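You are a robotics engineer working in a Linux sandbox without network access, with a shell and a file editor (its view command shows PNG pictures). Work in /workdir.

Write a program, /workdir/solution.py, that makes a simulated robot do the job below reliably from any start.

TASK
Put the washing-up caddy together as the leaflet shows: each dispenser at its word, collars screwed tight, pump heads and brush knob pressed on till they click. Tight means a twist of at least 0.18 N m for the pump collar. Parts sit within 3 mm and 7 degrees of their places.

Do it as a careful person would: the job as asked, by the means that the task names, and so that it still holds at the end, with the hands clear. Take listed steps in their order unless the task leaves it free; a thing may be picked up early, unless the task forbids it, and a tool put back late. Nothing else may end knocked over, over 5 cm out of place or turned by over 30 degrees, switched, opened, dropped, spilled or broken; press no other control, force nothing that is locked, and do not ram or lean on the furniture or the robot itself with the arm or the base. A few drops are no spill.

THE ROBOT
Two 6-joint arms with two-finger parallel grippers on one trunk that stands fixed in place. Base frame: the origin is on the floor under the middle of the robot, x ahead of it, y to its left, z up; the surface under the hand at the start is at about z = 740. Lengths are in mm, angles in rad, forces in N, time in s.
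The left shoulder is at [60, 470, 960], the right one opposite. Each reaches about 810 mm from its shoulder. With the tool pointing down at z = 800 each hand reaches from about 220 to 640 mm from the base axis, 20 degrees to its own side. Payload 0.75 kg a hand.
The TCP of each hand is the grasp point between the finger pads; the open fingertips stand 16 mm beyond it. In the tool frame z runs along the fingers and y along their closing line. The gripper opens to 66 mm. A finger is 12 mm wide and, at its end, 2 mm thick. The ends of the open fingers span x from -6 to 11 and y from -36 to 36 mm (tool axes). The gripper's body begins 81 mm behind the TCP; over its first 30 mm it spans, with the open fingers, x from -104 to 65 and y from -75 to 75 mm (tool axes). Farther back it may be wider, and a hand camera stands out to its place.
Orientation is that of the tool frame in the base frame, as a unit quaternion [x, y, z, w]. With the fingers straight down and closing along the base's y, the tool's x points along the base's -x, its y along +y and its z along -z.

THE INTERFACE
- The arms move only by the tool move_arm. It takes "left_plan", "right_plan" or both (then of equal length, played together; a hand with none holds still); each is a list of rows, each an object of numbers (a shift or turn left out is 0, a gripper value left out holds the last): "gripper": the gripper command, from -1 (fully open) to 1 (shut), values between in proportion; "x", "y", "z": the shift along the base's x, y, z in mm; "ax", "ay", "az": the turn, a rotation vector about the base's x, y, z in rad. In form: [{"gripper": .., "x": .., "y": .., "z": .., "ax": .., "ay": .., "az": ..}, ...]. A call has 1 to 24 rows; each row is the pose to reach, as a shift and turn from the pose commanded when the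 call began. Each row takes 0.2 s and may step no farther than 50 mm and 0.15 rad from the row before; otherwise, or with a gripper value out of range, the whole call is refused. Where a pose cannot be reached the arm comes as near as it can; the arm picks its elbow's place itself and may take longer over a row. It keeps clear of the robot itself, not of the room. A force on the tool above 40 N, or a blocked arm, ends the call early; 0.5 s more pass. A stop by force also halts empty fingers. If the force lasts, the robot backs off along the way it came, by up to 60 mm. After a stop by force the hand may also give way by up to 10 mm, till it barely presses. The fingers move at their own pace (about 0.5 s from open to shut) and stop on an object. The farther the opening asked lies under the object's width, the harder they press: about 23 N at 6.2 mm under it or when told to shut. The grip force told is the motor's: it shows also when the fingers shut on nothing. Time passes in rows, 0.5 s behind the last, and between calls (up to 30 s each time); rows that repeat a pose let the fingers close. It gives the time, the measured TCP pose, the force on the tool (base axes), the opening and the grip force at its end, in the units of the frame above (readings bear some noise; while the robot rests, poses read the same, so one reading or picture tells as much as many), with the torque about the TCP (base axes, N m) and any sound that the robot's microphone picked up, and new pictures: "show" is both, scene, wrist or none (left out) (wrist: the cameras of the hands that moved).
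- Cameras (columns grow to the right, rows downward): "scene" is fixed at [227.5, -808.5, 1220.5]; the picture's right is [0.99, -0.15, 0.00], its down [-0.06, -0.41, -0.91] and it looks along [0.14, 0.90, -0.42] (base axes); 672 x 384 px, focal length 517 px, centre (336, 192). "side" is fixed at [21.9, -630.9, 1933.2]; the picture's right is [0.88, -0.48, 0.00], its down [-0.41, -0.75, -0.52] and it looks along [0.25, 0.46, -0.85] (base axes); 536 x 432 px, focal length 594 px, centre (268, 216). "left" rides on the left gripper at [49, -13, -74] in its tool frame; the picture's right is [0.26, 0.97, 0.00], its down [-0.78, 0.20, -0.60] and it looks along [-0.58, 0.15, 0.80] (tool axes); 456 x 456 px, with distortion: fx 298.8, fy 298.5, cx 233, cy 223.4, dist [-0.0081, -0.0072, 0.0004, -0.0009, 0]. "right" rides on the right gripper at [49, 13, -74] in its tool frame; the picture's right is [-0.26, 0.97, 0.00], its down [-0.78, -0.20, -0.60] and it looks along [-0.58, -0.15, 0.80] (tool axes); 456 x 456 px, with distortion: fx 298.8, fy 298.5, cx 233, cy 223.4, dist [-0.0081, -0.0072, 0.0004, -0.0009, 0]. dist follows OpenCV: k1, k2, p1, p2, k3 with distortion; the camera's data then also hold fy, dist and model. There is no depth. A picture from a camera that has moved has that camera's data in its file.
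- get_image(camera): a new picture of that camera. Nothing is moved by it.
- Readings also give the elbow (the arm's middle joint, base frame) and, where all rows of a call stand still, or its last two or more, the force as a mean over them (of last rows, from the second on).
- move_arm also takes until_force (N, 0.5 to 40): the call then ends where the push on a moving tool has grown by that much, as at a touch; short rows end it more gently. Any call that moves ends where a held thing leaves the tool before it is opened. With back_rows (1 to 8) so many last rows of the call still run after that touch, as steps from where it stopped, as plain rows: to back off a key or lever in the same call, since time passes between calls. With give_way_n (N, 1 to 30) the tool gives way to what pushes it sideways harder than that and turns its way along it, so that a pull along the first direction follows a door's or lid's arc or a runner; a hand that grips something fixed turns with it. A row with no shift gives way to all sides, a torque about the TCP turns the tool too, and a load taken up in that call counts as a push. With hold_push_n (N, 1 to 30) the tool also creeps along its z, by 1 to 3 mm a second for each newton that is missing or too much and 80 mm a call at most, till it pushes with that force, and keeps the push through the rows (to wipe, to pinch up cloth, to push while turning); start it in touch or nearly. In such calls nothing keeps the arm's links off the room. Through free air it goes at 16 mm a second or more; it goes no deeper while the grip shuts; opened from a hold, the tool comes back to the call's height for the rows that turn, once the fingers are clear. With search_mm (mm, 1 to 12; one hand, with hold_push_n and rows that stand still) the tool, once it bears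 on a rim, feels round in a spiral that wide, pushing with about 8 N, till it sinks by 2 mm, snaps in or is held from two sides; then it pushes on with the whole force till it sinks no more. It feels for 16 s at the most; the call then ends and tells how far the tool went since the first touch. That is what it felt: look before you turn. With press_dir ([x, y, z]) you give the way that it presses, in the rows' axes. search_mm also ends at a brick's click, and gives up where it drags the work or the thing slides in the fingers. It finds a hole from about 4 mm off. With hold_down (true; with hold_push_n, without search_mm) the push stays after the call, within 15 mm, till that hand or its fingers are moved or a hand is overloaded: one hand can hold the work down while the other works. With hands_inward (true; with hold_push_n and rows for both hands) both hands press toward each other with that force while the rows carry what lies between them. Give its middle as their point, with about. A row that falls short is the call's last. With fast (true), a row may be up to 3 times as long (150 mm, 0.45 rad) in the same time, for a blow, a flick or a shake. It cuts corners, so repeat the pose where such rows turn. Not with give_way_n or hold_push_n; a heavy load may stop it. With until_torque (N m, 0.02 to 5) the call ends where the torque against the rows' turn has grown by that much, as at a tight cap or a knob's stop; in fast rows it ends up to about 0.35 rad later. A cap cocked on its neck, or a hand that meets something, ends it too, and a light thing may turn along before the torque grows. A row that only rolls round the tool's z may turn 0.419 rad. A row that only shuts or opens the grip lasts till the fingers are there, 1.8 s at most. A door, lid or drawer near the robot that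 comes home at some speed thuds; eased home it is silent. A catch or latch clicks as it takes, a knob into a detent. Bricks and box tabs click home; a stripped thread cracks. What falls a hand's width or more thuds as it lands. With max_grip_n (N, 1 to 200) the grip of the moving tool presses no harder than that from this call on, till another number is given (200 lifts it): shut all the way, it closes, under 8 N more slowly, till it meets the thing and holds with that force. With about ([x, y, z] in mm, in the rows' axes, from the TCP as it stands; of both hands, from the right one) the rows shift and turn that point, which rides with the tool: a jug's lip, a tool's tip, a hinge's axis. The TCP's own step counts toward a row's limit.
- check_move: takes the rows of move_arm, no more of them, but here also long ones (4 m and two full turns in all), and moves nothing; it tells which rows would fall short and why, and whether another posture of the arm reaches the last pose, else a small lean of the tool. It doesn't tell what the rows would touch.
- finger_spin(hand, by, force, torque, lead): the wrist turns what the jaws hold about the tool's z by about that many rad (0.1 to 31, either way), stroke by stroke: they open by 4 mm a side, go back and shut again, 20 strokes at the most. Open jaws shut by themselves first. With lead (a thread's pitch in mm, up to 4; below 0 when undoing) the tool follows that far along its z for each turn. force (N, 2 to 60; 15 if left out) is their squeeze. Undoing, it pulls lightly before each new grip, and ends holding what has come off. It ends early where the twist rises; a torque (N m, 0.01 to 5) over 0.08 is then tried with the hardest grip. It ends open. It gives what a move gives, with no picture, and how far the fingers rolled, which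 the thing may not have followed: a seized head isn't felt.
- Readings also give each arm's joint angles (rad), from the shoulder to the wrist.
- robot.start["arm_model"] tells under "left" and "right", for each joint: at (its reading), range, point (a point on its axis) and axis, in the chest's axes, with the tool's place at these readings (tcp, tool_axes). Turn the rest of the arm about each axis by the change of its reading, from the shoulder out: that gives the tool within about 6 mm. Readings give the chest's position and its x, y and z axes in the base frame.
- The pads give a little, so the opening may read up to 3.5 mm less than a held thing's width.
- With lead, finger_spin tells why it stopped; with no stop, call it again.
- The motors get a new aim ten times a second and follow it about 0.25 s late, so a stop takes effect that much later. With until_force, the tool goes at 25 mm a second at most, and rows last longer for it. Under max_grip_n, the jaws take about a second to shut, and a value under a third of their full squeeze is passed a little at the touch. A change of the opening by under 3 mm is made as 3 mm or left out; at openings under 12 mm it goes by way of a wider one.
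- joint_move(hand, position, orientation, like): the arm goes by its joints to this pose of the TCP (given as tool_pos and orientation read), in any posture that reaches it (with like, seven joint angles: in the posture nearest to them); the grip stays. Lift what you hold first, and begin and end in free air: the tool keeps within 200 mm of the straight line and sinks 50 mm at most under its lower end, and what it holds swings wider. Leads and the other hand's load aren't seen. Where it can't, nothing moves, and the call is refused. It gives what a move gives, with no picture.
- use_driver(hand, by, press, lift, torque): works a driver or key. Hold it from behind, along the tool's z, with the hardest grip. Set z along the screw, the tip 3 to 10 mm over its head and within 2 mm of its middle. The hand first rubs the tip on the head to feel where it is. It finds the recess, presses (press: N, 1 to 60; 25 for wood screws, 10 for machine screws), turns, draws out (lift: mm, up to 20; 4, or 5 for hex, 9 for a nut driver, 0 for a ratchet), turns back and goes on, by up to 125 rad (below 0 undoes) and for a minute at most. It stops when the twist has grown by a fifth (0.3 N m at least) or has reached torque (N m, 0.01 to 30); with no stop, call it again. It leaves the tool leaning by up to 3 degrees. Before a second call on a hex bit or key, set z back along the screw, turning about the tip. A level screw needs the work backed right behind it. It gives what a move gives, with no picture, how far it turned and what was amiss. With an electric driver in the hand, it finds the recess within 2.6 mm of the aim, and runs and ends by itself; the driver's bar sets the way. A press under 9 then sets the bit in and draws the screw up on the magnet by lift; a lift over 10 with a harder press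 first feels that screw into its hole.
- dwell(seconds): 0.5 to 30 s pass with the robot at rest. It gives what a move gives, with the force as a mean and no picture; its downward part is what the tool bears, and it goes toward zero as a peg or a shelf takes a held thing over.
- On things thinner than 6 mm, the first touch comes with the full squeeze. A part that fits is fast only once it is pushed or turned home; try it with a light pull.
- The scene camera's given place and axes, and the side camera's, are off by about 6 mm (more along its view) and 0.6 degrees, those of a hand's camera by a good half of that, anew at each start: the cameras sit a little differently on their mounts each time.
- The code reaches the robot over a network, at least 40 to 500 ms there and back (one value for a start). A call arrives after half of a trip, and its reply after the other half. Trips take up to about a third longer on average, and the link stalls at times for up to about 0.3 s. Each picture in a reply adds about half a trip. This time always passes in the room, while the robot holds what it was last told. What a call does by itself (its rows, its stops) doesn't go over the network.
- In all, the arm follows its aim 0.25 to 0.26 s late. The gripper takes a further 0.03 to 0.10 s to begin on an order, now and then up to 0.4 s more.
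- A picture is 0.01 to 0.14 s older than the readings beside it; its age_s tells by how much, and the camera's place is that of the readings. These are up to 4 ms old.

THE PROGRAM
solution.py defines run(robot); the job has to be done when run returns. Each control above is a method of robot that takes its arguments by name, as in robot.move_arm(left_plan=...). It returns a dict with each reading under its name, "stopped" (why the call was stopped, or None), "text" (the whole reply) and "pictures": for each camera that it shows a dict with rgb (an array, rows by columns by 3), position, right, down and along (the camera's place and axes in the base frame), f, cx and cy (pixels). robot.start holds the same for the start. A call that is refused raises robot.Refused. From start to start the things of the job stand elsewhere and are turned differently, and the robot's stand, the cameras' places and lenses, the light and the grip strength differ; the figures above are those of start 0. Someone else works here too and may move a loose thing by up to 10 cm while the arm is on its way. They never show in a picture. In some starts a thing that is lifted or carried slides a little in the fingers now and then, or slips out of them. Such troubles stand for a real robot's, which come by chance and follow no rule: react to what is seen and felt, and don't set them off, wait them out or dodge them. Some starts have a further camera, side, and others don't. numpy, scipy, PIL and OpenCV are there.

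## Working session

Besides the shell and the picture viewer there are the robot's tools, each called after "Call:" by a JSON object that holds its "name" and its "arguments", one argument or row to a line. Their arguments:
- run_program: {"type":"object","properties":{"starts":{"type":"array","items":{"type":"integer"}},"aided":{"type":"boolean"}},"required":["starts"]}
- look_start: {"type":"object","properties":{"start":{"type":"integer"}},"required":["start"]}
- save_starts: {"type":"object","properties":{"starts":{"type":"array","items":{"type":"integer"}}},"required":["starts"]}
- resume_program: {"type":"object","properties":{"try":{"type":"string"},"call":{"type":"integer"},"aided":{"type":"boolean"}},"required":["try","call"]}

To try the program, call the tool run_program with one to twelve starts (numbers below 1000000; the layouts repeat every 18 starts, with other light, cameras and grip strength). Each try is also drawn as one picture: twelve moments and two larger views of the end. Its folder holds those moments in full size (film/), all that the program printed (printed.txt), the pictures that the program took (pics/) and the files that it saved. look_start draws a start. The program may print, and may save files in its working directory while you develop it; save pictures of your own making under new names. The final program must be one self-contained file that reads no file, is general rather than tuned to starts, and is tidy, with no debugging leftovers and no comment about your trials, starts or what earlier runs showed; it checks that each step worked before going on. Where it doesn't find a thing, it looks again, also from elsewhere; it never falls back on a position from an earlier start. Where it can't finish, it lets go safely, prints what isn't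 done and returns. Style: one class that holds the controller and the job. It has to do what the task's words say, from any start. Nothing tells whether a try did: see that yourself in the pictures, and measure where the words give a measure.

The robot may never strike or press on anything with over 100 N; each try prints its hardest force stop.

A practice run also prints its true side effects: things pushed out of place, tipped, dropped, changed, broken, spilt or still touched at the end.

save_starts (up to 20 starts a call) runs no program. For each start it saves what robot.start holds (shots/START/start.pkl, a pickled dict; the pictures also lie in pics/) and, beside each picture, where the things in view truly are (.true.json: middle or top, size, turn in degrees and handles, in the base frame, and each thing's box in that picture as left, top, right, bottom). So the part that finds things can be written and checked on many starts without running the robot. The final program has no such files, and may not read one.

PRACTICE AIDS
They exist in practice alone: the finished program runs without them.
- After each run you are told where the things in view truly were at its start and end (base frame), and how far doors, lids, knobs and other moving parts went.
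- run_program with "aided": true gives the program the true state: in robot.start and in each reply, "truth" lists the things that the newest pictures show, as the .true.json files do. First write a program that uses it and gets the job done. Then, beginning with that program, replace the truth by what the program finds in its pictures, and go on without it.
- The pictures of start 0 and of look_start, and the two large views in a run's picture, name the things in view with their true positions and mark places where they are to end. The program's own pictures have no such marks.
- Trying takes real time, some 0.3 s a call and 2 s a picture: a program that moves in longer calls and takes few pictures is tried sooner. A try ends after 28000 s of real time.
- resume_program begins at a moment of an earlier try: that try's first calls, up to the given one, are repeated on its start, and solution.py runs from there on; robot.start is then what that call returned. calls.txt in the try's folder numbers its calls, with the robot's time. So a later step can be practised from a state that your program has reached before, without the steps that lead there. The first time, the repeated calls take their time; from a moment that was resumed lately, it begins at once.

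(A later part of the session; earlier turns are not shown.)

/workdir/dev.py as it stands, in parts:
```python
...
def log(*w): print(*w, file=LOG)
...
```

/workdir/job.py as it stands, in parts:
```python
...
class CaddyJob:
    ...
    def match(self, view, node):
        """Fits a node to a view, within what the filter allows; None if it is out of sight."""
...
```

```bash
cd /workdir && python - <<'E'
import glob,re,numpy as np
# grasp misses, easiest values, slides after lifting
G=[];E=[]
for f in sorted(glob.glob('runs/032_*/log.txt')):
    part=None
    for l in open(f):
        if l.startswith('plan '): part=re.match(r'plan (.*?) (left|right) ([\d.]+)',l).groups()
        if 'grasp miss' in l:
            v=np.array(l[l.index('[')+1:l.index(']')].split(),float)
            if abs(v[:2]).max()>3 or abs(v[2])>4.5: print(f[9:16],part,v)
            G.append(v)
        if 'easiest' in l and float(l.split()[1])>6: print(f[9:16],part,l.strip())
G=np.array(G); print(G.mean(0).round(2),G.std(0).round(2),len(G))
E
grep -h "^plan" runs/032_*/log.txt | awk '{for(i=1;i<=NF;i++) if($i=="tilt" && $(i-1)>6) print}' | cut -c1-120; grep -h "screwed" runs/032_*/log.txt | cut -c1-60 | paste - - 
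```

```text
start37 ('second head', 'left', '1.1') [ 0.97 -3.23 -2.11  0.04 -0.18  0.11]
start37 ('pumice', 'left', '4.7') easiest 10.875124368111107
start37 ('knob', 'left', '2.0') [-5.33  2.43 -5.47 -0.86 -0.74  0.62]
start38 ('second collar', 'left', '0.9') [-4.42 -0.82 -2.79  0.21 -0.72 -0.06]
start39 ('pumice', 'right', '7.6') easiest 11.266846332554676
start39 ('knob', 'right', '0.3') [-4.81 -0.44 -6.01  0.09 -0.93  0.09]
start40 ('first collar', 'left', '1.3') [-4.99  0.43 -3.92 -0.09 -1.   -0.19]
start40 ('second collar', 'left', '2.0') [-5.39 -0.05 -6.67  0.17 -0.61 -0.07]
start40 ('soap', 'right', '4.8') [ 1.98  1.96 -7.19 -0.56  0.26  0.07]
start41 ('pumice', 'left', '4.4') easiest 11.473520415190185
start42 ('pumice', 'right', '3.6') [ 2.84 -2.66 -7.61  0.5  -0.52 -0.05]
start42 ('soap', 'left', '7.8') [-4.96  2.06 -3.48 -0.49 -0.64  0.19]
start42 ('dish', 'right', '3.3') [ 3.26  0.61  1.93 -0.21  0.54 -0.03]
start42 ('dish', 'right', '3.3') easiest 10.809740155624494
start45 ('HANDS dispenser', 'left', '2.2') [-3.16  0.49 -6.46  0.13 -0.52 -0.34]
start45 ('first head', 'left', '0.8') [-4.54 -1.01 -3.27  0.48 -0.71 -0.18]
start45 ('soap', 'right', '3.9') [-3.17  1.17 -3.66 -0.16 -0.3   0.27]
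start45 ('dish', 'right', '1.7') [-3.09  0.06 -3.07 -0.17 -0.72  0.44]
start47 ('pumice', 'right', '3.7') easiest 10.920881167841458
start47 ('soap', 'right', '7.5') easiest 12.028195424008832
start47 ('dish', 'right', '1.3') [-3.22  0.51 -1.27 -0.34 -0.54 -0.17]
start47 ('knob', 'right', '0.7') [ 3.23 -0.4   1.52 -0.03  0.58  0.05]
[-0.2   0.06 -1.16 -0.03 -0.05 -0.  ] [1.46 0.89 1.42 0.18 0.27 0.2 ] 231
plan pumice right 7.6 tilt -30 slant [-27.46  -3.91  18.41] spot None relay False
plan grid left 6.7 tilt 60 slant [0. 0. 0.] spot [320.  20.] relay False
plan soap left 7.8 tilt 40 slant [-0.  0. -0.] spot [300. -60.] relay False
plan soap left 7.4 tilt 35 slant [17.12 -0.   24.45] spot [ 320. -110.] relay False
plan soap right 6.8 tilt 35 slant [-17.12  -0.   -24.45] spot [390.  20.] relay False
plan grid right 19.3 tilt 60 slant [0. 0. 0.] spot [ 590. -240.] relay False
plan soap right 7.5 tilt 45 slant [21.1  0.  21.1] spot None relay False
plan soap right 12.2 tilt -42 slant [0. 0. 0.] spot None relay True
  screwed 3 [  0.06  -0.25 -10.31] bottle [-0.14  0.15 -0.09	  screwed 3 [  0.56  -0.09 -10.95] bottle [-0.33 -0.25  0.46
  screwed 3 [  0.13   0.02 -11.15] bottle [-0.12  0.19  0.25	  screwed 4 [ -0.31  -0.19 -11.33] bottle [-0.01 -0.02  0.65
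  screwed 4 [ -0.06   0.46 -10.9 ] bottle [-0.03  0.06 -0.1 	  screwed 3 [  0.28  -0.   -11.18] bottle [-0.03  0.18  0.34
  screwed 3 [  0.38   0.56 -11.42] bottle [ 0.29  0.2   0.17	  screwed 5 [  0.07   0.1  -11.28] bottle [-0.18 -0.13  0.18
  screwed 5 [ -0.09  -0.13 -10.69] bottle [ 0.38 -0.12  0.25	  screwed 3 [ -0.65   0.95 -11.32] bottle [-0.14 -0.11  0.42
  screwed 3 [ -0.13   0.09 -10.58] bottle [-0.3  -0.09  0.2 	  screwed 3 [  0.14   0.02 -11.13] bottle [-0.21 -0.13  0.29
  screwed 3 [  0.04  -0.09 -10.91] bottle [ 0.03 -0.2   0.28	  screwed 3 [ -0.06   0.15 -11.05] bottle [-0.05  0.18  0.26
  screwed 3 [  0.06  -0.41 -10.4 ] bottle [-0.1   0.05  0.5 	  screwed 3 [ -0.34  -0.38 -10.48] bottle [ 0.03  0.    0.72
  screwed 3 [ -0.05   0.06 -10.88] bottle [-0.03 -0.02  0.21	  screwed 4 [  0.06  -0.33 -10.68] bottle [-0.04 -0.26  0.71
  screwed 3 [  0.15   0.08 -10.34] bottle [-2.51 -0.61  0.69	  screwed 3 [ -0.21   0.31 -11.36] bottle [-0.29 -0.53  0.6 
  screwed 5 [  0.11  -0.34 -10.53] bottle [-0.05 -0.01  0.27	  screwed 4 [  0.17  -0.41 -11.21] bottle [ 0.19 -0.39  0.14
  screwed 4 [ -0.53  -0.36 -10.39] bottle [ 0.66  0.32 -0.12	  screwed 3 [  0.33   0.37 -11.11] bottle [ 0.05  0.11 -0.01
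```

```bash
cd /workdir && wc -l src/*.py && cat src/h_handle.py
```

```text
   189 src/a_geometry.py
   331 src/b_shapes.py
   270 src/c_pictures.py
   329 src/d_sense.py
   173 src/e_move.py
   231 src/f_plan.py
   200 src/g_look.py
   413 src/h_handle.py
    10 src/z_run.py
  2146 total

    # ------------------------------------------------------------ handling

    def pass_to(self, part, parent, frame=None):
        """Lets a part ride on another parent from now on."""
        frame = inverse(self.place(parent)) @ self.place(part) if frame is None else frame
        self.settle(part, frame, parent, [0.5, 0.5, 0.5, 0.008, 0.008, 0.008])

    def close_on(self, hand, part, width):
        self.grip(hand, 0)
        self.note("  width", self.arms[hand].opening, width, self.reading[hand + "_grip_force"])
        if not max(width - 4.5, 0.5) < self.arms[hand].opening < width + 3:
            part.upset = True
            raise Missing(part)

    def straddle(self, part, hand, opening, goal):
        """Brings the open fingers round a part, after two looks on the way. The goal follows the part."""
        alone = not self.holder(part)
        way = UP if alone and way_up(self.place(part)) is UP else -goal()[:3, 2]
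        depth = ((carry(self.place(part), part.kind.skin) - goal()[:3, 3]) @ way).max() + 21
        self.stir(part, 1.5)
        self.travel(hand, pose(way * (depth + (40 if alone else 90))) @ goal(), min(opening, 66), alone)
        self.look(hand, part)
        self.glide(hand, pose(way * depth) @ goal())
        self.look(hand, part)
        self.home_in(hand, pose(way * depth) @ goal())
        self.glide(hand, goal(), 12, free=False)
        self.note("  grasp miss", untwist(inverse(goal()) @ self.place(self.tools[hand])) * [1, 1, 1, 57, 57, 57])

    def seize(self, part, plan):
        hand, tool = plan.hand, self.tools[plan.hand]
        self.straddle(part, hand, plan.width + self.finger_play(part), lambda: self.place(part) @ plan.meet)
        self.close_on(hand, part, plan.width)
        miss = untwist(inverse(self.place(part) @ plan.meet) @ self.place(tool)) * [1, 0, 1, 0, 1, 0]
        self.pass_to(part, tool, inverse(plan.grasp @ twist(miss)))
        self.stir(part, 1)
        part.width = plan.width

    def pick(self, part, plan):
        lift = self.lift_of(part)
        self.seize(part, plan)
        self.glide(plan.hand, raised(self.place(self.tools[plan.hand]), lift), 15)
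        self.look(plan.hand)

    def let_go(self, hand, parent, play):
        """Opens the fingers and draws the hand up, clear of what it held."""
        part, tool = self.held(hand), self.tools[hand]
        self.pass_to(part, parent)
        self.grip(hand, min(part.width + play, 66))
        top = carry(self.place(part), part.kind.skin)[:, 2].max()
        self.glide(hand, raised(self.place(tool), top + 25 - self.place(tool)[2, 3]), 15)

    def set_down(self, hand, spot):
        """Puts the load on the table; if it is not upright, it has to be found anew."""
        part = self.held(hand)
        self.travel(hand, raised(spot, 20) @ inverse(part.frame))
        with suppress(Missing):
            self.look(hand)
        self.home_in(hand, raised(spot, 20) @ inverse(part.frame), 4)
        with suppress(Mishap):
            self.glide(hand, raised(spot, -2) @ inverse(part.frame), 8, free=False)
        self.note("  down", untwist(inverse(spot) @ self.place(part)) * [1, 1, 1, 57, 57, 57])
        self.let_go(hand, None, 14)
        part.found, part.upset = stands(spot), part.upset or not stands(spot)
        if part.found:
            self.put_at(part, upright(part.frame), 2)
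            self.look(hand, part)

    def put_aside(self, hand, step):
        """Stands the load where it is best taken anew, and tells whether that could be done."""
        part, options = self.held(hand), []
        if part.name in HOLES:
            hole = HOLES[part.name]
            if self.burden(hand, hole, self.seats(hole)).min() == np.inf:
                return False
            self.insert(hand, hole, self.easiest(hand, hole))
            self.lodge(part, part.parent, hole.seat)
            return True
        for spot, onward in self.detours(step, self.seat_costs(step)):
            costs = onward + self.costs(hand, part, spot @ NOTCHES @ inverse(part.frame), part.width + 14, 25)
            options.append((costs.min(), spot @ NOTCHES[costs.argmin()]))
        cost, spot = min(options, key=lambda option: option[0], default=(np.inf, None))
        if cost < np.inf:
            self.set_down(hand, spot)
        return cost < np.inf

    def lay_down(self, hand):
        """Lays the load on a free spot, as nearly upright as the hand can."""
        part, options = self.held(hand), []
        frames = (NOTCHES[:, None] @ pointing([0, 0, 0], 0, np.linspace(-0.7, 1.1, 13))).reshape(-1, 4, 4) @ part.frame
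        lowest = carry(frames, part.kind.skin)[..., 2].min(1)
        frames = pose(-np.c_[carry(frames, part.kind.shape.middle[None])[:, 0, :2], lowest]) @ frames
        for spot in self.spots(part, ()):
            costs = self.costs(hand, part, spot @ frames @ inverse(part.frame), part.width + 14, 25) + 6 * lean(frames)
            costs[self.clearance(carry(spot @ frames, part.kind.skin), np.zeros(1), part) < 4] = np.inf
            options.append((costs.min(), spot @ frames[costs.argmin()]))
        cost, spot = min(options, key=lambda option: option[0], default=(np.inf, None))
        if cost == np.inf:
            raise Mishap("there is no place to put down the " + part.name)
        self.set_down(hand, spot)

    def hand_over(self, giver, step):
        """Passes the load to the other hand, and tells whether that could be done."""
        part, taker = self.held(giver), OTHER[giver]
        given = Record(hand=giver, grasp=inverse(part.frame), width=part.width)
        taken = self.plan_meeting(part, given, self.seat_costs(step))
        self.note("  meeting", round(taken.cost, 1), taken.spot is not None and (taken.spot[:3, 3], (taken.spot @ given.grasp)[:3, 2], (taken.spot @ taken.grasp)[:3, 2]), taken.grasp[:3, 2])
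        if taken.cost == np.inf:
            return False
        self.travel(giver, taken.spot @ given.grasp)
        self.look(giver)
        self.seize(part, taken)
        self.grip(giver, min(given.width + 14, 66))
        self.glide(giver, self.place(self.tools[giver]) @ pose([0, 0, -100]))
        self.park(giver)
        self.look(taker)
        return True

    # ------------------------------------------------------------ joining

    def offset(self, step, seat):
        """How far a step's part is from a seat on its host."""
        return untwist(inverse(self.place(self.parts[step.host]) @ seat) @ self.place(self.parts[step.part]))

    def over(self, step, seat, height):
        """The tool's pose that holds a step's part so high over a seat."""
        return self.place(self.parts[step.host]) @ raised(seat, height) @ inverse(self.parts[step.part].frame)

    def burden(self, hand, step, seats):
        """The costs of taking the load, as it is held, to these turns of its seat."""
        opening = self.held(hand).width + step.play
        return self.costs(hand, self.held(hand), self.over(step, seats, 0), opening, step.mouths[0][0] + 20)

    def easiest(self, hand, step):
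        """Of the turns on the seat that look alike, the one that suits the present grasp best."""
        self.note("  easiest", self.burden(hand, step, self.seats(step)).min())
        return self.seats(step)[self.burden(hand, step, self.seats(step)).argmin()]

    def thread(self, hand, step, seat, height, level):
        """Lowers the load into a mouth. While it lands on the rim, it looks anew and aims a little differently."""
        part, host, arm = self.parts[step.part], self.parts[step.host], self.arms[hand]
        for attempt in range(8):
            self.glide(hand, self.over(step, seat, height + 5), 10)
            for _ in range(3):
                self.look(hand, host)
                if self.burden(hand, step, seat[None]) == np.inf:
                    raise Mishap(f"the {part.name} has slid too far in the fingers")
                self.note("  off", (self.offset(step, seat) - [0, 0, height + 5, 0, 0, 0]) * [1, 1, 1, 57, 57, 57])
                if not self.home_in(hand, self.over(step, seat, height + 5)):
                    break
            aside = 0.7 * np.sqrt(max(attempt - 1, 0)) * np.array([np.cos(2.4 * attempt), np.sin(2.4 * attempt), 0])
            goal, point = pose(aside) @ self.over(step, seat, height - 1), carry(part.frame, [0, 0, level])
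            last, reach = self.trim(hand, goal, point), length(self.place(part)[:2, 3] - SHOULDER[hand][:2])
            moves = [lambda: self.follow(hand, [arm.joints + [0, last + 6 / reach, 0, 0, 0, 0]], 5, free=False),
                     lambda: self.push(hand, 2), lambda: self.scrub(hand, goal, point)]
            for move in moves + [lambda: self.push(hand, 6)] * (step.finish == "press"):
                move()
                self.note("  entered", attempt, (self.offset(step, seat) - [0, 0, height, 0, 0, 0]) * [1, 1, 1, 57, 57, 57])
                if self.offset(step, seat)[2] < height - 3:
                    return
        raise Mishap(f"the {part.name} does not go in")

    def press(self, hand, step, seat):
        """Pushes the load straight down, harder and harder, till it clicks."""
        part, aim = self.held(hand), self.arms[hand].aim
        for force in range(0, 36, 4):
            self.note("  press", force, part.clicked, self.offset(step, seat) * [1, 1, 1, 57, 57, 57], np.array(self.reading[hand + "_force"]))
            if part.clicked:
                break
            self.push(hand, 4)
        self.play(hand, [aim], 6)
        if not part.clicked:
            raise Mishap(f"the {part.name} did not click")

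    def leave(self, hand, step, seat):
        """Lets go of the load on its seat, and looks how it sits."""
        part, host = self.parts[step.part], self.parts[step.host]
        self.let_go(hand, host, step.play)
        self.pass_to(part, host, step.seat if part.clicked else part.frame @ inverse(seat) @ step.seat)
        self.stir(part, 1.5)
        self.look(hand, part)

    def centre(self, hand, step, seat):
        """Sets down a load that has room in its seat, anew till it stands in the middle."""
        for _ in range(4):
            self.thread(hand, step, seat, 5, 0)
            self.look(hand, self.parts[step.host])
            self.note("  centred", self.offset(step, seat) * [1, 1, 1, 57, 57, 57])
            if length(self.offset(step, seat)[:2]) < 1.6:
                break

    def insert(self, hand, step, seat):
        """Brings the load to its seat and leaves it there."""
        part, host = self.parts[step.part], self.parts[step.host]
        for node in self.lineage(host):
            self.stir(node, 1)
        self.travel(hand, self.over(step, seat, step.mouths[0][0] + 30))
        self.look(hand, host)
        for mouth in step.mouths:
            self.thread(hand, step, seat, *mouth)
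        if step.finish == "centre":
            self.centre(hand, step, seat)
        else:
            self.glide(hand, self.over(step, seat, -3), 8, free=False)
            self.note("  seated", self.offset(step, seat) * [1, 1, 1, 57, 57, 57])
            if step.finish == "press":
                self.press(hand, step, seat)
            else:
                self.look(hand, host)
                self.note("  seen", self.offset(step, seat) * [1, 1, 1, 57, 57, 57])
        if self.offset(step, seat)[2] > 4 and not part.clicked:
            raise Mishap(f"the {part.name} does not go down")
        self.leave(hand, step, seat)

    def straighten(self, step):
        """Turns a head that has clicked on askew, without lifting it."""
        part = self.parts[step.part]
        plan = self.cheapest(part, self.pick_costs(part) + self.seat_costs(step))
        self.seize(part, plan)
        self.look(plan.hand, self.parts[step.host])
        self.glide(plan.hand, self.over(step, step.seat, 0), 6, free=False)
        self.leave(plan.hand, step, step.seat)

    def in_place(self, step):
        """Whether a step's part was last seen on its seat."""
        part = self.parts[step.part]
        if part.parent is not self.parts[step.host]:
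            return False
        off = self.offset(step, step.seat if part.rest is None else part.rest)
        self.note("  in place?", part.name, off * [1, 1, 1, 57, 57, 57])
        seated = part.clicked or length(off[:3]) < 2.8 and length(off[3:5]) < 0.1
        return seated and (part.kind.turns == ROUND or abs(off[5]) < 0.1)

    def screw(self, step):
        """Turns a collar down, in long strokes and at last in small steps, till it keeps up a firm twist."""
        collar = self.parts[step.part]
        plan = self.plan_strokes(collar)
        hand, turn, firm = plan.hand, plan.sweep, 0

        def round_it(angle, height=0):
            return pose(self.place(collar)[:3, 3] + [0, 0, height]) @ spin(2, angle) @ plan.grasp

        def swing(start, end, height):
            arc = np.linspace(start, end, int(abs(end - start) / 0.2) + 2)[1:]
            self.follow(hand, [self.posture(hand, round_it(angle, height)) for angle in arc], free=not height)

        self.straddle(collar, hand, plan.width + 10, lambda: round_it(plan.sweep))
        for stroke in range(int(8 * np.pi / plan.sweep)):
            self.home_in(hand, round_it(plan.sweep))
            self.close_on(hand, collar, plan.width)
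            turn, firm = plan.sweep, 0
            while turn > 0.01 and firm < 3:
                by = min(max((collar.rest[2, 3] - SNUG_AT) * 2 * np.pi / PITCH, 0.1), turn)
                sunk = min(by * PITCH / 2 / np.pi, collar.rest[2, 3] - TIGHT_AT)
                collar.rest, collar.frame = raised(collar.rest, -sunk), raised(collar.frame, -sunk)
                swing(turn, turn - by, -2.5)
                felt = -np.dot(self.reading[hand + "_wrist_torque"], self.place(self.tools[hand])[:3, 2])
                turn, firm = turn - by, firm + sum(felt > FIRM) if felt > FIRM[0] else 0
                self.note("  stroke", stroke, round(np.degrees(plan.sweep * (stroke + 1) - turn)), round(felt, 2), self.arms[hand].opening, collar.frame[:3, 3])
            self.grip(hand, plan.width + 10)
            if firm >= 3:
                break
            swing(turn, plan.sweep, 0)
            if stroke % 2:
                self.look(hand, collar)
        self.glide(hand, raised(self.place(self.tools[hand]), 25), 12)
        self.stir(collar, 2)
        self.look(hand, collar)
        self.note("  screwed", firm, collar.frame[:3, 3], "bottle", untwist(inverse(collar.parent.parent.rest) @ collar.parent.parent.frame) * [1, 1, 1, 57, 57, 57])
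        if firm < 3 or collar.frame[2, 3] > TIGHT_AT + 1.5:
            raise Mishap(f"the {collar.name} is not tight")

    # ------------------------------------------------------------ the job

    def survey(self):
        """Looks over the table, from a little elsewhere each time, till all things are found."""
        for shift in ([0, 0, 0], [30, 50, 10], [-30, -40, 30]):
            if self.take_stock(self.tour(HANDS, shift)):
                return
        raise Mishap("not found: " + ", ".join(part.name for part in self.parts.values() if not part.found))

    def get_rid(self, hand):
        if not self.put_aside(hand, STEP_OF[self.held(hand).name]):
            self.lay_down(hand)

    def make_room(self):
        """Sets aside one part that would be out of reach at its turn; tells whether there is no such part left."""
        for hand in HANDS:
            if self.held(hand):
                self.get_rid(hand)
                return False
        step, shunned = self.in_the_way()
        if step:
            self.fetch(step, self.plan(step, True, shunned))
        return step is None

    def fetch(self, step, plan):
        part = self.parts[step.part]
        self.note("plan", part.name, plan.hand, round(plan.cost, 1), "tilt", round(np.degrees(np.arctan2(-plan.grasp[2, 0], -plan.grasp[2, 2]))), "slant", untwist(inverse(plan.grasp) @ plan.meet)[3:] * 57, "spot", None if plan.spot is None else plan.spot[:2, 3], "relay", plan.relay)
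        self.pick(part, plan)
        if plan.spot is not None:
            self.set_down(plan.hand, plan.spot)
        elif plan.relay:
            self.hand_over(plan.hand, step)

    def advance(self, step):
        """Does the next thing that a step needs; tells whether the step is done."""
        part = self.parts[step.part]
        hand = self.holder(part)
        if hand:
            if self.burden(hand, step, self.seats(step)).min() < np.inf:
                self.insert(hand, step, self.easiest(hand, step))
            elif not (self.put_aside(hand, step) or self.hand_over(hand, step)):
                self.lay_down(hand)
        elif part.rest is not None and part.parent is self.parts[step.host]:
            if step.finish == "screw":
                self.screw(step)
            self.done.add(step.part)
        elif self.in_place(step):
            self.lodge(part, part.parent, step.seat)
        elif part.clicked:
            self.straighten(step)
        else:
            self.fetch(step, self.plan(step))
        return step.part in self.done

    def recover(self, mishap):
        """Backs the hand off after a mishap, and notes what has gone astray."""
        missing = mishap.part if isinstance(mishap, Missing) else None
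        for hand in HANDS:
            load = self.held(hand)
            if self.lost(hand):
                self.pass_to(load, None)
                load.found, load.clicked, load.upset = False, False, True
            elif load and load.clicked:
                self.leave(hand, STEP_OF[load.name], STEP_OF[load.name].seat)
        if missing and not self.holder(missing):
            missing.found = False
        hand = self.busy
        if hand and hand not in self.parked:
            tool, meeting = self.place(self.tools[hand]), OTHER[hand] not in self.parked
            if not self.held(hand) and self.reading[hand + "_grip_force"] > 3:
                self.grip(hand, min(self.arms[hand].opening + 12, 66))
            self.glide(hand, tool @ pose([0, 0, -80]) if meeting else raised(tool, 40), 12)

    def start_over(self, hand):
        """Lays down a load that may lie otherwise in the fingers than is believed, so as to find it anew."""
        part = self.held(hand)
        self.lay_down(hand)
        self.pass_to(part, None)
        part.found, part.upset = False, True

    def persist(self, action, *arguments):
        """Repeats an action till it tells that it is done, and recovers from mishaps on the way."""
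        trouble, mishaps = None, 0
        for _ in range(30):
            try:
                if trouble:
                    self.recover(trouble)
                    for hand in HANDS:
                        if self.held(hand) and (self.held(hand).upset or mishaps > 3):
                            self.start_over(hand)
                trouble = None
                for part in self.parts.values():
                    if not part.found:
                        self.search(part)
                if action(*arguments):
                    return
            except Mishap as mishap:
                self.note("MISHAP", mishap)
                trouble, mishaps = mishap, mishaps + 1
                if mishaps > 7 or isinstance(mishap, Gone):
                    raise
        raise Mishap("no headway")

    def inspect(self):
        """Looks over the caddy from several sides and mends what has shifted; tells whether there was no need."""
        base, seen = self.parts["base"], {step.part: [] for step in STEPS}
        for view in self.circle(self.place(base)[:3, 3]):
            self.recognise(view, base, self.riders(base))
            for name in seen:
                seen[name].append(self.recognise(view, self.parts[name], self.riders(self.parts[name])))
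        self.note("inspect", seen)
        shifted = [step for step in STEPS if not self.in_place(step) or seen[step.part].count(False) > 2]
        self.done -= {step.part for step in shifted}
        uncovered = [step for step in shifted if PARTS[step.part][0] in ("head", "bar")]
        for step in uncovered:
            self.parts[step.part].rest = None
            self.persist(self.advance, step)
        return not uncovered

    def work(self):
        self.survey()
        self.persist(self.make_room)
        for step in STEPS:
            self.persist(self.advance, step)
        self.persist(self.inspect)

    def withdraw(self):
        """Sets down what is still held, and takes the hands away."""
        with suppress(Mishap):
            self.recover(None)
        for hand in sorted(HANDS, key=lambda hand: hand != self.busy):
            for _ in range(3):
                with suppress(Mishap):
                    if self.held(hand):
                        self.get_rid(hand)
            with suppress(Mishap):
                self.park(hand)

    def report(self):
        left = [step.part for step in STEPS if step.part not in self.done]
        print("Not in place: " + ", ".join(left) if left else "The caddy is put together.")
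```

```bash
cd /workdir && cat src/g_look.py src/z_run.py src/f_plan.py
```

```text
    # ------------------------------------------------------------ looking closely

    def stir(self, part, amount):
        """Allows for a part having shifted by about so many mm, in the ways that are open to it."""
        radius = max(part.kind.shape.radius, 30)
        swing = 0 if part.kind.turns == ROUND else 1 / radius
        if self.fallen(part):
            self.loosen(part, amount * np.array([1, 1, 0.1, 0, 0, 1 / radius]), pose(-part.frame[:3, 3]) @ part.frame)
        elif part.parent is None:
            self.loosen(part, amount * np.array([1, 1, 0.02, 0, 0, swing]))
        elif part.parent in self.tools.values():
            self.loosen(part, amount * np.array([1, 0.3, 1, 0.008, 0.025, 0.015]), pose(-PAD) @ part.frame)
        elif part.clicked:
            self.loosen(part, amount * np.array([0, 0, 0, 0, 0, swing]))
        elif part.rest is not None and amount < 2:
            self.fade(part, part.rest, self.play_of(part), np.exp(-amount))
        else:
            self.loosen(part, amount * np.array([1, 1, 1, 0.3 / radius, 0.3 / radius, swing]))

    def riders(self, part):
        """What rests on a part, and what rests on that."""
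        return [other for other in self.known(part) if part in self.lineage(other) and other.rest is not None]

    def swivel(self, view, part, motions):
        """Turns a part by that one of some large motions which a view bears out best, if by any."""
        def turn(motion):
            part.frame = part.frame @ motion
            self.loosen(part, np.r_[0.5, 0.5, 0.5, 0.05 * abs(unit(untwist(motion)[3:]))])

        merits = []
        for motion in [np.eye(4), *motions]:
            with self.supposing():
                turn(motion)
                self.loosen(part, np.r_[0, 0, 0, 0.05 * abs(unit(untwist(motions[0])[3:]))] * (not merits))
                fit = self.match(view, part)
            merits.append(((fit.quality - 0.3) * fit.count if fit else 0) - 7 * bool(merits))
        if np.argmax(merits):
            turn(motions[np.argmax(merits) - 1])

    def recognise(self, view, part, riders=(), amounts=(0.2, 2, 6), least=0.35):
        """Takes in a part that may have shifted with its riders; tells whether it was seen, None if out of sight."""
        if part.kind is KINDS["head"]:
            self.swivel(view, part, spin(2, np.array([-0.75, -0.5, -0.25, 0.25, 0.5, 0.75])))
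        screens, trials = self.screens(view), []
        family = [node for node in self.parts.values() if node in (part, *riders) or node.clicked and node.parent is part]
        family.sort(key=lambda node: -len(trace(view, *self.sighted(view, [node])[0], screens).local))
        for amount in amounts:
            with self.supposing():
                self.stir(part, amount)
                fits = [fit for fit in (self.register(view, node, least if node is part else 0.5) for node in family) if fit and fit.count]
                if fits:
                    quality = np.average([fit.quality for fit in fits], weights=[fit.count + 1 for fit in fits])
                    trials.append((quality - 0.04 * len(trials), quality, self.belief(), fits))
                    if quality > 0.6:
                        break
        if not trials:
            return None
        _, quality, belief, fits = max(trials, key=lambda trial: trial[0])
        self.note("  see", part.name, np.array([t[1] for t in trials]), [fit.count for fit in fits], fits[0].motion * [1, 1, 1, 57, 57, 57])
        if quality > least:
            self.adopt(belief)
        return bool(quality > least)

    def look(self, hand, part=None):
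        """Takes a picture to place the hand's load anew, and a part with all that it stands on."""
        view, load, lineage = self.snap(hand), self.held(hand), self.lineage(part)
        others = [other for other in self.known(self.parts["leaflet"], *lineage)
                  if other.parent is None or other.rest is not None]
        riders = [other for other in others if self.lineage(other)[0] in lineage]
        for other in others:
            self.stir(other, 0.2)
        if load and self.recognise(view, load) is False:
            grip = pose(-PAD) @ load.frame
            self.swivel(view, load, inverse(grip) @ spin(1, np.linspace(-1.5, 1.5, 16)) @ grip)
            if not self.recognise(view, load):
                raise Missing(load)
        seen = [self.recognise(view, node, riders if node is lineage[0] else ()) for node in lineage]
        if seen and seen[-1] is False:
            raise Missing(lineage[0] if seen[0] is False else part)
        for other in others:
            if other not in riders:
                self.register(view, other, 0.5)

    def free_hand(self, place):
        """The nearer of the empty hands."""
        return min(HANDS, key=lambda hand: length(place - SHOULDER[hand]) + 1000 * bool(self.held(hand)))

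    def circle(self, place):
        """Pictures of a place from several sides."""
        hand, views = self.free_hand(place), []
        reach = complex(*(place - SHOULDER[hand])[:2])
        for back, turn in ((90, -1.2), (90, -0.4), (200, 0), (90, 0.4), (90, 1.2)):
            spot = reach * (1 - back / abs(reach) * np.exp(1j * turn))
            spot *= np.clip(abs(spot), 230, 610) / abs(spot)
            for height in range(170, 400, 30):
                frame = pointing([*SHOULDER[hand][:2] + [spot.real, spot.imag], TABLE + height], np.angle(reach - spot))
                if self.clearance(*self.hand_points(hand, self.posture(hand, frame), 66)) > 25:
                    break
            self.travel(hand, frame, 66)
            views.append(self.snap(hand))
        self.review(views, self.known())
        return views

    def attitudes(self, kind, rest):
        """The turns in which a part can lie in one of its rests; without one, some in which it can lean."""
        if rest is None:
            rests = kind.rests[self.random.integers(len(kind.rests), size=500 if kind.turns == ROUND else 900)]
            spins = rests[:, 0] + self.random.uniform(-0.8, 0.8, len(rests)) * (kind.turns < ROUND)
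            tips = np.arccos(self.random.uniform(-1 * (kind is not KINDS["bar"]), 1, len(rests)))
            return spin(2, self.random.uniform(-np.pi, np.pi, len(rests))) @ spin(1, tips) @ spin(2, spins)
        turns = kind.turns if np.sin(rest[1]) < 0.01 else 1
        count = 1 if turns == ROUND else int(1.4 * kind.shape.radius / turns)
        return spin(2, np.arange(count) * 2 * np.pi / turns / count) @ spin(1, rest[1]) @ spin(2, rest[0])

    def guesses(self, part, views, place):
        """Poses round a place that best explain the edges in the views: for each rest, and leaning on something."""
        kind, shape, bulk = part.kind, part.kind.shape, skin(part.kind.solids, 7)
        heights = relief(np.concatenate([carry(self.place(other), other.kind.shape.quads)
                                         for other in self.known() if not self.holder(other)]))
        cells = np.mgrid[-129:130:3, -129:130:3].reshape(2, -1).T
        cells = cells[length(cells) < 130] + place[:2]
        floor = np.c_[cells, np.full(len(cells), TABLE + 15)]
        sights = [(view, self.place(self.cameras[view.hand], view)) for view in views]
        sights = sorted(sights, key=lambda sight: -coverage(*sight, floor))[:5]
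        edges = sum(pick_up(cv2.GaussianBlur(length(edge_field(view, 0)), (0, 0), shape.radius / 2),
                            project(view, carry(inverse(camera), floor))[None], cv2.BORDER_CONSTANT)[0]
                    for view, camera in sights)
        cells = cells[edges >= np.median(edges)]
        promise = np.zeros(len(cells))
        for rest in [*kind.rests, None][:None if kind.widths else 1]:
            if rest is None:
                propped = landings(cv2.dilate(heights, np.ones((9, 9))), ring(shape.radius - 8, 0), cells) > TABLE + 3
                cells = cells[np.argsort(-promise * propped)[:np.clip(propped.sum(), 1, 900)]]
            guesses = []
            for attitude in self.attitudes(kind, rest) @ pose(-shape.middle):
                middles = np.c_[cells, landings(heights, carry(attitude, bulk), cells)]
                anchor = np.r_[place[:2], np.median(middles[:, 2])]
                scores = sum(votes(*sight, shape, pose(anchor) @ attitude, middles - anchor) for sight in sights)
                promise = promise if rest is None else np.maximum(promise, scores)
                for _ in range(3):
                    guesses.append((scores.max(), pose(middles[scores.argmax()]) @ attitude))
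                    scores[length(middles - middles[scores.argmax()]) < 20] = -np.inf
            guesses = [frame for _, frame in sorted(guesses, key=lambda guess: -guess[0])]
            yield distinct(guesses, kind, 14 if rest is None else 7)

    def find_near(self, part, views, place, thorough=True):
        """The best trial of the ways in which a part may have come to rest round a place."""
        views = [unexplained(view, self.screens(view)) for view in views]
        seats = [self.place(self.parts[step.host]) @ raised(step.seat, 3) @ turn
                 for step in (STEP_OF.get(part.name), HOLES.get(part.name)) if step and part.upset
                 for turn in NOTCHES[:ROUND // part.kind.turns:2]]
        trials = [self.judge(part, seat, views, 4) for seat in seats if length(seat[:2, 3] - place[:2]) < 130]
        bonus, least = (1.15, 0.6) if part.upset else (2, 0.33)
        bars = [least] + [1] * (len(part.kind.rests) - 2) + [0.6 * thorough, 0]
        for frames, enough in zip(self.guesses(part, views, place), bars):
            trials += [self.judge(part, frame, views, 3) for frame in frames]
            best = max(trials, key=lambda trial: trial.merit * (bonus if lean(trial.frame) < 0.1 else 1))
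            if best.score >= enough:
                break
        self.note("  trials", part.name, [(round(float(t.score), 2), int(t.merit), int(57.3 * lean(t.frame))) for t in sorted(trials, key=lambda t: -t.merit)[:5]], best.middle)
        return best

    def leads(self, part, place):
        """Where to look for a part: where it was, and then wherever a tour of the table hints at it."""
        yield place
        for _ in range(2):
            views = self.tour([hand for hand in HANDS if not self.held(hand)], self.random.uniform(-20, 20, 3))
            trials = []
            for tile in TILES[np.argsort(length(TILES - place[:2]))]:
                trials.append(self.find_near(part, views, tile, False))
                if trials[-1].score > 0.42:
                    yield trials.pop().middle
            for trial in sorted(trials, key=lambda trial: -trial.score)[:3]:
                yield trial.middle
            part.upset = True

    def search(self, part):
        """Finds a part anew, however it may lie."""
        step, was = STEP_OF.get(part.name), self.place(part)
        for place in self.leads(part, carry(was, part.kind.shape.middle)):
            views = self.circle(place)
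            if part.parent and sum(bool(self.recognise(view, part, (), (6,), 0.5)) for view in views) > 1:
                part.found = True
                return
            trial = self.find_near(part, views, place)
            if trial.score > 0.25 and length((trial.middle - place)[:2]) > 35:
                views = self.circle(trial.middle)
                trial = self.find_near(part, views, trial.middle)
            if self.accept(part, [trial], views, 2):
                break
        else:
            raise Gone(f"the {part.name} is nowhere to be seen")
        if step:
            was = self.place(self.parts[step.host]) @ step.seat
        if lean(part.frame) < 0.2:
            turn = heading(was) - heading(part.frame)
            self.put_at(part, part.frame @ spin(2, turn - wrap(turn, 2 * np.pi / part.kind.turns)), 2)
            if step and length(part.frame[:3, 3] - was[:3, 3]) < 12:
                self.pass_to(part, self.parts[step.host])


def run(robot):
    job = CaddyJob(robot)
    try:
        job.work()
    except Mishap as mishap:
        print("Gave up:", mishap)
    job.withdraw()
    job.report()

    # ------------------------------------------------------------ planning

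    def held(self, hand):
        return next((part for part in self.parts.values() if part.parent is self.tools[hand]), None)

    def holder(self, part):
        return next((hand for hand in HANDS if self.held(hand) is part), None)

    def hand_points(self, hand, joints, opening, load=None):
        """Points on the forearm, the gripper and its load in the room, and the room that each needs."""
        arm = self.arms[hand]
        frames = chain(hand, joints + arm.offsets)
        points, padding = hand_skin(opening)
        if load:
            points = np.r_[points, carry(load.frame, load.kind.skin)]
        forearm = np.linspace(frames[2][..., :3, 3], frames[4][..., :3, 3], 9, axis=-2)
        points = np.concatenate([forearm, carry(frames[6], points)], -2)
        return carry(arm.parent.frame, points), np.r_[[42] * 9, padding, np.zeros(len(load.kind.skin) if load else 0)]

    def clearance(self, points, padding, *but):
        """The least room that the points have, for each posture; up to 30 mm."""
        room = np.minimum(points[..., 2] - TABLE + 5 - padding, 30)
        padding = np.broadcast_to(padding, room.shape)
        x, y, z = np.moveaxis(points, -1, 0).copy()
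        for part in self.known(*but):
            frame = self.place(part)
            bulk = carry(frame, part.kind.skin)
            low, high = bulk.min(0) - 30 - padding.max(), bulk.max(0) + 30 + padding.max()
            near = (x > low[0]) & (x < high[0]) & (y > low[1]) & (y < high[1]) & (z < high[2])
            near[near] = length(np.maximum(abs(points[near] - (low + high) / 2) - np.ptp(bulk, axis=0) / 2, 0)) \
                < room[near] + padding[near]
            solids = part.kind.towers if lean(frame) < 0.2 and not self.holder(part) else part.kind.solids
            gap = gaps(solids, carry(inverse(frame), points[near])) - padding[near]
            room[near] = np.minimum(room[near], gap)
        return room.min(-1)

    def strain(self, hand, frames):
        """How awkward these poses of the tool are for the arm; infinite if out of reach."""
        joints = self.postures(hand, frames)
        margins = np.minimum(joints - JOINT_LOW, JOINT_HIGH - joints) / JOINT_MARGIN
        strain = 3 * np.exp(-margins / 2.5).sum(-1) + 0.15 * joints[..., 3] ** 2 + 0.05 * joints[..., 5] ** 2
        return np.where(margins.min(-1) > 0, strain + RISKY * (margins.min(-1) < 1), np.inf)

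    def costs(self, hand, part, frames, opening, rise):
        """How hard it is to hold a part with these poses of the tool, coming from above."""
        costs = np.maximum(self.strain(hand, frames), self.strain(hand, raised(frames, rise)))
        costs += (np.arccos(np.clip(-frames[..., 2, 2], -1, 1)) / 0.9) ** 2
        able = np.isfinite(costs)
        if able.any():
            room = self.clearance(*self.hand_points(hand, self.postures(hand, frames[able]), opening), part)
            costs[able] += np.where(room > -3, 2.5 * np.exp(-room / 4) + RISKY * (room < 0.5), np.inf)
        return costs

    def grasp_costs(self, part, frames, rise, play, slants=1):
        """The costs of the grasps on a part at these poses: by pose, hand, slant, grip, azimuth and tilt."""
        kind = part.kind
        handicaps = kind.handicaps(*way_up(frames[0]))[:slants]
        costs = np.array([[handicaps] * len(HANDS)] * len(frames))
        for slant, grip in np.argwhere(np.isfinite(handicaps).any((2, 3))):
            able = np.isfinite(handicaps[slant, grip])
            tools = (frames[:, None] @ kind.grasps[slant, grip, able]).reshape(-1, 4, 4)
            _, first, again = np.unique(tools.round(3), return_index=True, return_inverse=True, axis=0)
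            for side, hand in enumerate(HANDS):
                each = self.costs(hand, part, tools[first], min(kind.widths[grip] + play, 66), rise)
                costs[:, side, slant, grip, able] += each[again].reshape(len(frames), -1)
        return costs

    def spot_costs(self, part, spot):
        """The costs of the grasps on a part that stands at a spot, for each turn of it."""
        return self.grasp_costs(part, spot @ NOTCHES, self.lift_of(part), part.kind.play)

    def pick_costs(self, part):
        play = self.finger_play(part)
        slants = None if play == part.kind.play else 1
        return self.grasp_costs(part, self.place(part)[None], self.lift_of(part), play, slants)[0]

    def finger_play(self, part):
        """How much wider than a part the fingers open to take it; less where there may be little room."""
        if self.holder(part):
            return 12
        return 10 if self.fallen(part) else 8 if self.lineage(part)[0].name == "base" else part.kind.play

    def seats(self, step):
        """A step's seat in all the turns that look alike."""
        return step.seat @ NOTCHES[::ROUND // self.parts[step.part].kind.turns]

    def seat_costs(self, step):
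        """The costs of the grasps for putting a part on its seat, whichever way round is best."""
        with self.foreseeing(step):
            goals = self.place(self.parts[step.host]) @ self.seats(step)
            return self.grasp_costs(self.parts[step.part], goals, step.mouths[0][0] + 25, step.play).min(0)

    def lift_of(self, part):
        """How far a part is lifted to come free."""
        return 90 if part.name in HOLES and lean(self.place(part)) < 0.5 else 25

    @contextmanager
    def foreseeing(self, step):
        """Within this block the steps before this one count as done."""
        with self.supposing():
            for earlier in STEPS[:[other.part for other in STEPS].index(step.part)]:
                if earlier.part not in self.done:
                    self.lodge(self.parts[earlier.part], self.parts[earlier.host], earlier.seat)
            yield

    def spots(self, part, shunned):
        """A few free places on the table, among the parts but not near the shunned ones, for setting a part down."""
        cells = FLOOR[::5, ::5].reshape(-1, 2)
        for other in shunned:
            cells = cells[length(cells - other.frame[:2, 3]) > 200]
        cells = cells[[cv2.pointPolygonTest(self.work_area, tuple(cell), True) > -15 for cell in cells]]
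        points = np.c_[cells, np.full(len(cells), TABLE + 5)]
        room = np.min([gaps(other.kind.towers, carry(inverse(self.place(other)), points))
                       for other in self.known(part)], 0) - length(part.kind.skin[:, :2]).max()
        reach = np.sort([length(cells - SHOULDER[hand][:2]) for hand in HANDS], 0)
        worth, spots = np.minimum(room, 40) - 0.3 * np.maximum(reach[0], 540) - 0.05 * np.maximum(reach[1], 600), []
        for cell in cells[room > 10][np.argsort(-worth[room > 10])]:
            if len(spots) < 8 and all(length(cell - spot[:2, 3]) > 70 for spot in spots):
                spots.append(pose([*cell, TABLE]))
        return spots

    def detours(self, step, there, shunned=()):
        """Spots on the table, each with the costs of going on to the seat from each turn of the part on it."""
        part = self.parts[step.part]
        for spot in self.spots(part, shunned):
            with self.foreseeing(step):
                onward = np.minimum([(there + up).min() for up in self.spot_costs(part, spot)], 3 * RISKY)
            yield spot, onward + length((spot - self.place(part))[:2, 3]) / 1000

    @staticmethod
    def cheapest(part, costs, **more):
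        """The grasp of least cost, with the pose in which the open fingers meet the part."""
        kind = part.kind
        side, slant, grip, azimuth, tilt = np.unravel_index(costs.argmin(), costs.shape)
        grasp, meet = kind.grasps[[0, slant], grip, azimuth, tilt]
        return Record(**dict(dict(cost=costs.min(), hand=HANDS[side], width=kind.widths[grip], grasp=grasp, meet=meet,
                                  spot=None, relay=False), **more))

    def plan_meeting(self, part, given, there):
        """How the other hand best takes over a part from a given grasp, and the part's pose as it does."""
        kind, taker = part.kind, OTHER[given.hand]
        costs = there.copy()
        if part.name not in HOLES:
            costs = np.minimum(costs, kind.handicaps(*UP)[0] + RISKY + (TILTS / 0.9) ** 2)
        costs[HANDS.index(given.hand)] = np.inf
        costs[:, :, kind.grasps[0, ..., :3, 2] @ given.grasp[:3, 2] > 0.6] = np.inf
        costs[..., np.degrees(TILTS).round() % 15 > 0] = np.inf
        best = self.cheapest(part, costs + np.inf)
        while costs.min() + 1 < best.cost:
            taken = self.cheapest(part, costs)
            costs.flat[costs.argmin()] = np.inf
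            between = inverse(given.grasp) @ taken.grasp
            room = min(hand_room(between, given.width + 14, taken.width + 12),
                       hand_room(inverse(between), taken.width + 12, given.width + 14))
            taken.cost += 5 * np.exp(-room / 4)
            if room < 2.5 or taken.cost + 1 > best.cost:
                continue
            across = unit(given.grasp[:3, 2] - taken.grasp[:3, 2]) * SIDE[taker]
            ahead = unit(np.cross(given.grasp[:3, 2] + taken.grasp[:3, 2] + [1e-3, 2e-3, 3e-3], across))
            middle = np.eye(4)
            middle[:3] = np.c_[ahead, across, np.cross(ahead, across), taken.grasp[:3, 3]]
            frames = MEETINGS @ inverse(middle)
            strains = (MEETINGS[:, 2, 3] - 1020) / 300
            for plan in (given, taken):
                tools = frames @ plan.grasp
                strains += np.maximum(self.strain(plan.hand, tools), self.strain(plan.hand, tools @ pose([0, 0, -120])))
            taken.cost, taken.spot = taken.cost + strains.min(), frames[strains.argmin()]
            best = min(best, taken, key=lambda plan: plan.cost)
        return best

    def relays(self, part, here, there, bound):
        """Ways to take a part so as to pass it to the other hand, as far as they may cost less than a bound."""
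        costs = np.where(np.degrees(TILTS).round() % 15 > 0, np.inf, here)
        while costs.min() + min(there.min(), RISKY) + DETOUR + 1 < bound:
            given = self.cheapest(part, costs, relay=True)
            side, _, grip, azimuth, tilt = np.unravel_index(costs.argmin(), costs.shape)
            costs[side, :, grip, slice(None) if part.kind.turns == ROUND else azimuth, tilt] = np.inf
            given.cost += self.plan_meeting(part, given, there).cost + DETOUR
            bound = min(bound, given.cost)
            yield given

    def plan(self, step, aside=False, shunned=()):
        """How to take a part: straight to its seat, or first aside to a spot on the table, or to the other hand."""
        part = self.parts[step.part]
        here, there = self.pick_costs(part), self.seat_costs(step)
        plans = [self.cheapest(part, here + (np.inf if aside else there))]
        if plans[0].cost > here.min() + there.min() + DETOUR + 0.5 and part.name not in HOLES:
            for spot, onward in self.detours(step, there, shunned):
                plans += [self.cheapest(part, here + down + rest + DETOUR, spot=spot @ turn)
                          for down, rest, turn in zip(self.spot_costs(part, spot), onward, NOTCHES)]
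        if self.fallen(part):
            plans.append(self.cheapest(part, here + 3 * RISKY))
        if self.fallen(part) or part.name in HOLES:
            plans += self.relays(part, here, there, min(plan.cost for plan in plans))
        best = min(plans, key=lambda plan: plan.cost)
        if best.cost == np.inf:
            raise Mishap("there is no way to take the " + part.name)
        return best

    def plan_strokes(self, collar):
        """The hand and the last grasp with which a collar is best turned, and how far one stroke turns it."""
        lowest = pose(carry(self.place(collar.parent), [0, 0, TIGHT_AT - 4]))
        costs = np.maximum.accumulate(self.grasp_costs(collar, lowest @ NOTCHES[:11], 40, 10))
        plans = [self.cheapest(collar, costs[count] + 6 / count, sweep=count * NOTCH) for count in range(2, 11)]
        best = min(plans, key=lambda plan: plan.cost)
        if best.cost == np.inf:
            raise Mishap("there is no way to turn the " + collar.name)
        return best

    def in_the_way(self):
        """The step of a part that had better be set aside now, and the parts that it would keep the hands from."""
        loose = [step for step in STEPS if self.parts[step.part].parent is None]
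        for step in loose:
            part = self.parts[step.part]
            with self.foreseeing(step):
                later = self.pick_costs(part).min()
            if later < 2:
                continue
            options = [(self.pick_costs(part).min() + DETOUR, step, [])]
            for other in loose:
                neighbour = self.parts[other.part]
                if 0 < length(neighbour.frame[:2, 3] - part.frame[:2, 3]) < 190:
                    with self.supposing():
                        neighbour.found = False
                        freed = self.pick_costs(part).min()
                    options.append((freed + self.pick_costs(neighbour).min() + 2 * DETOUR, other, [part]))
            cost, first, shunned = min(options, key=lambda option: option[0])
            if cost < later:
                return first, shunned
        return None, []
```

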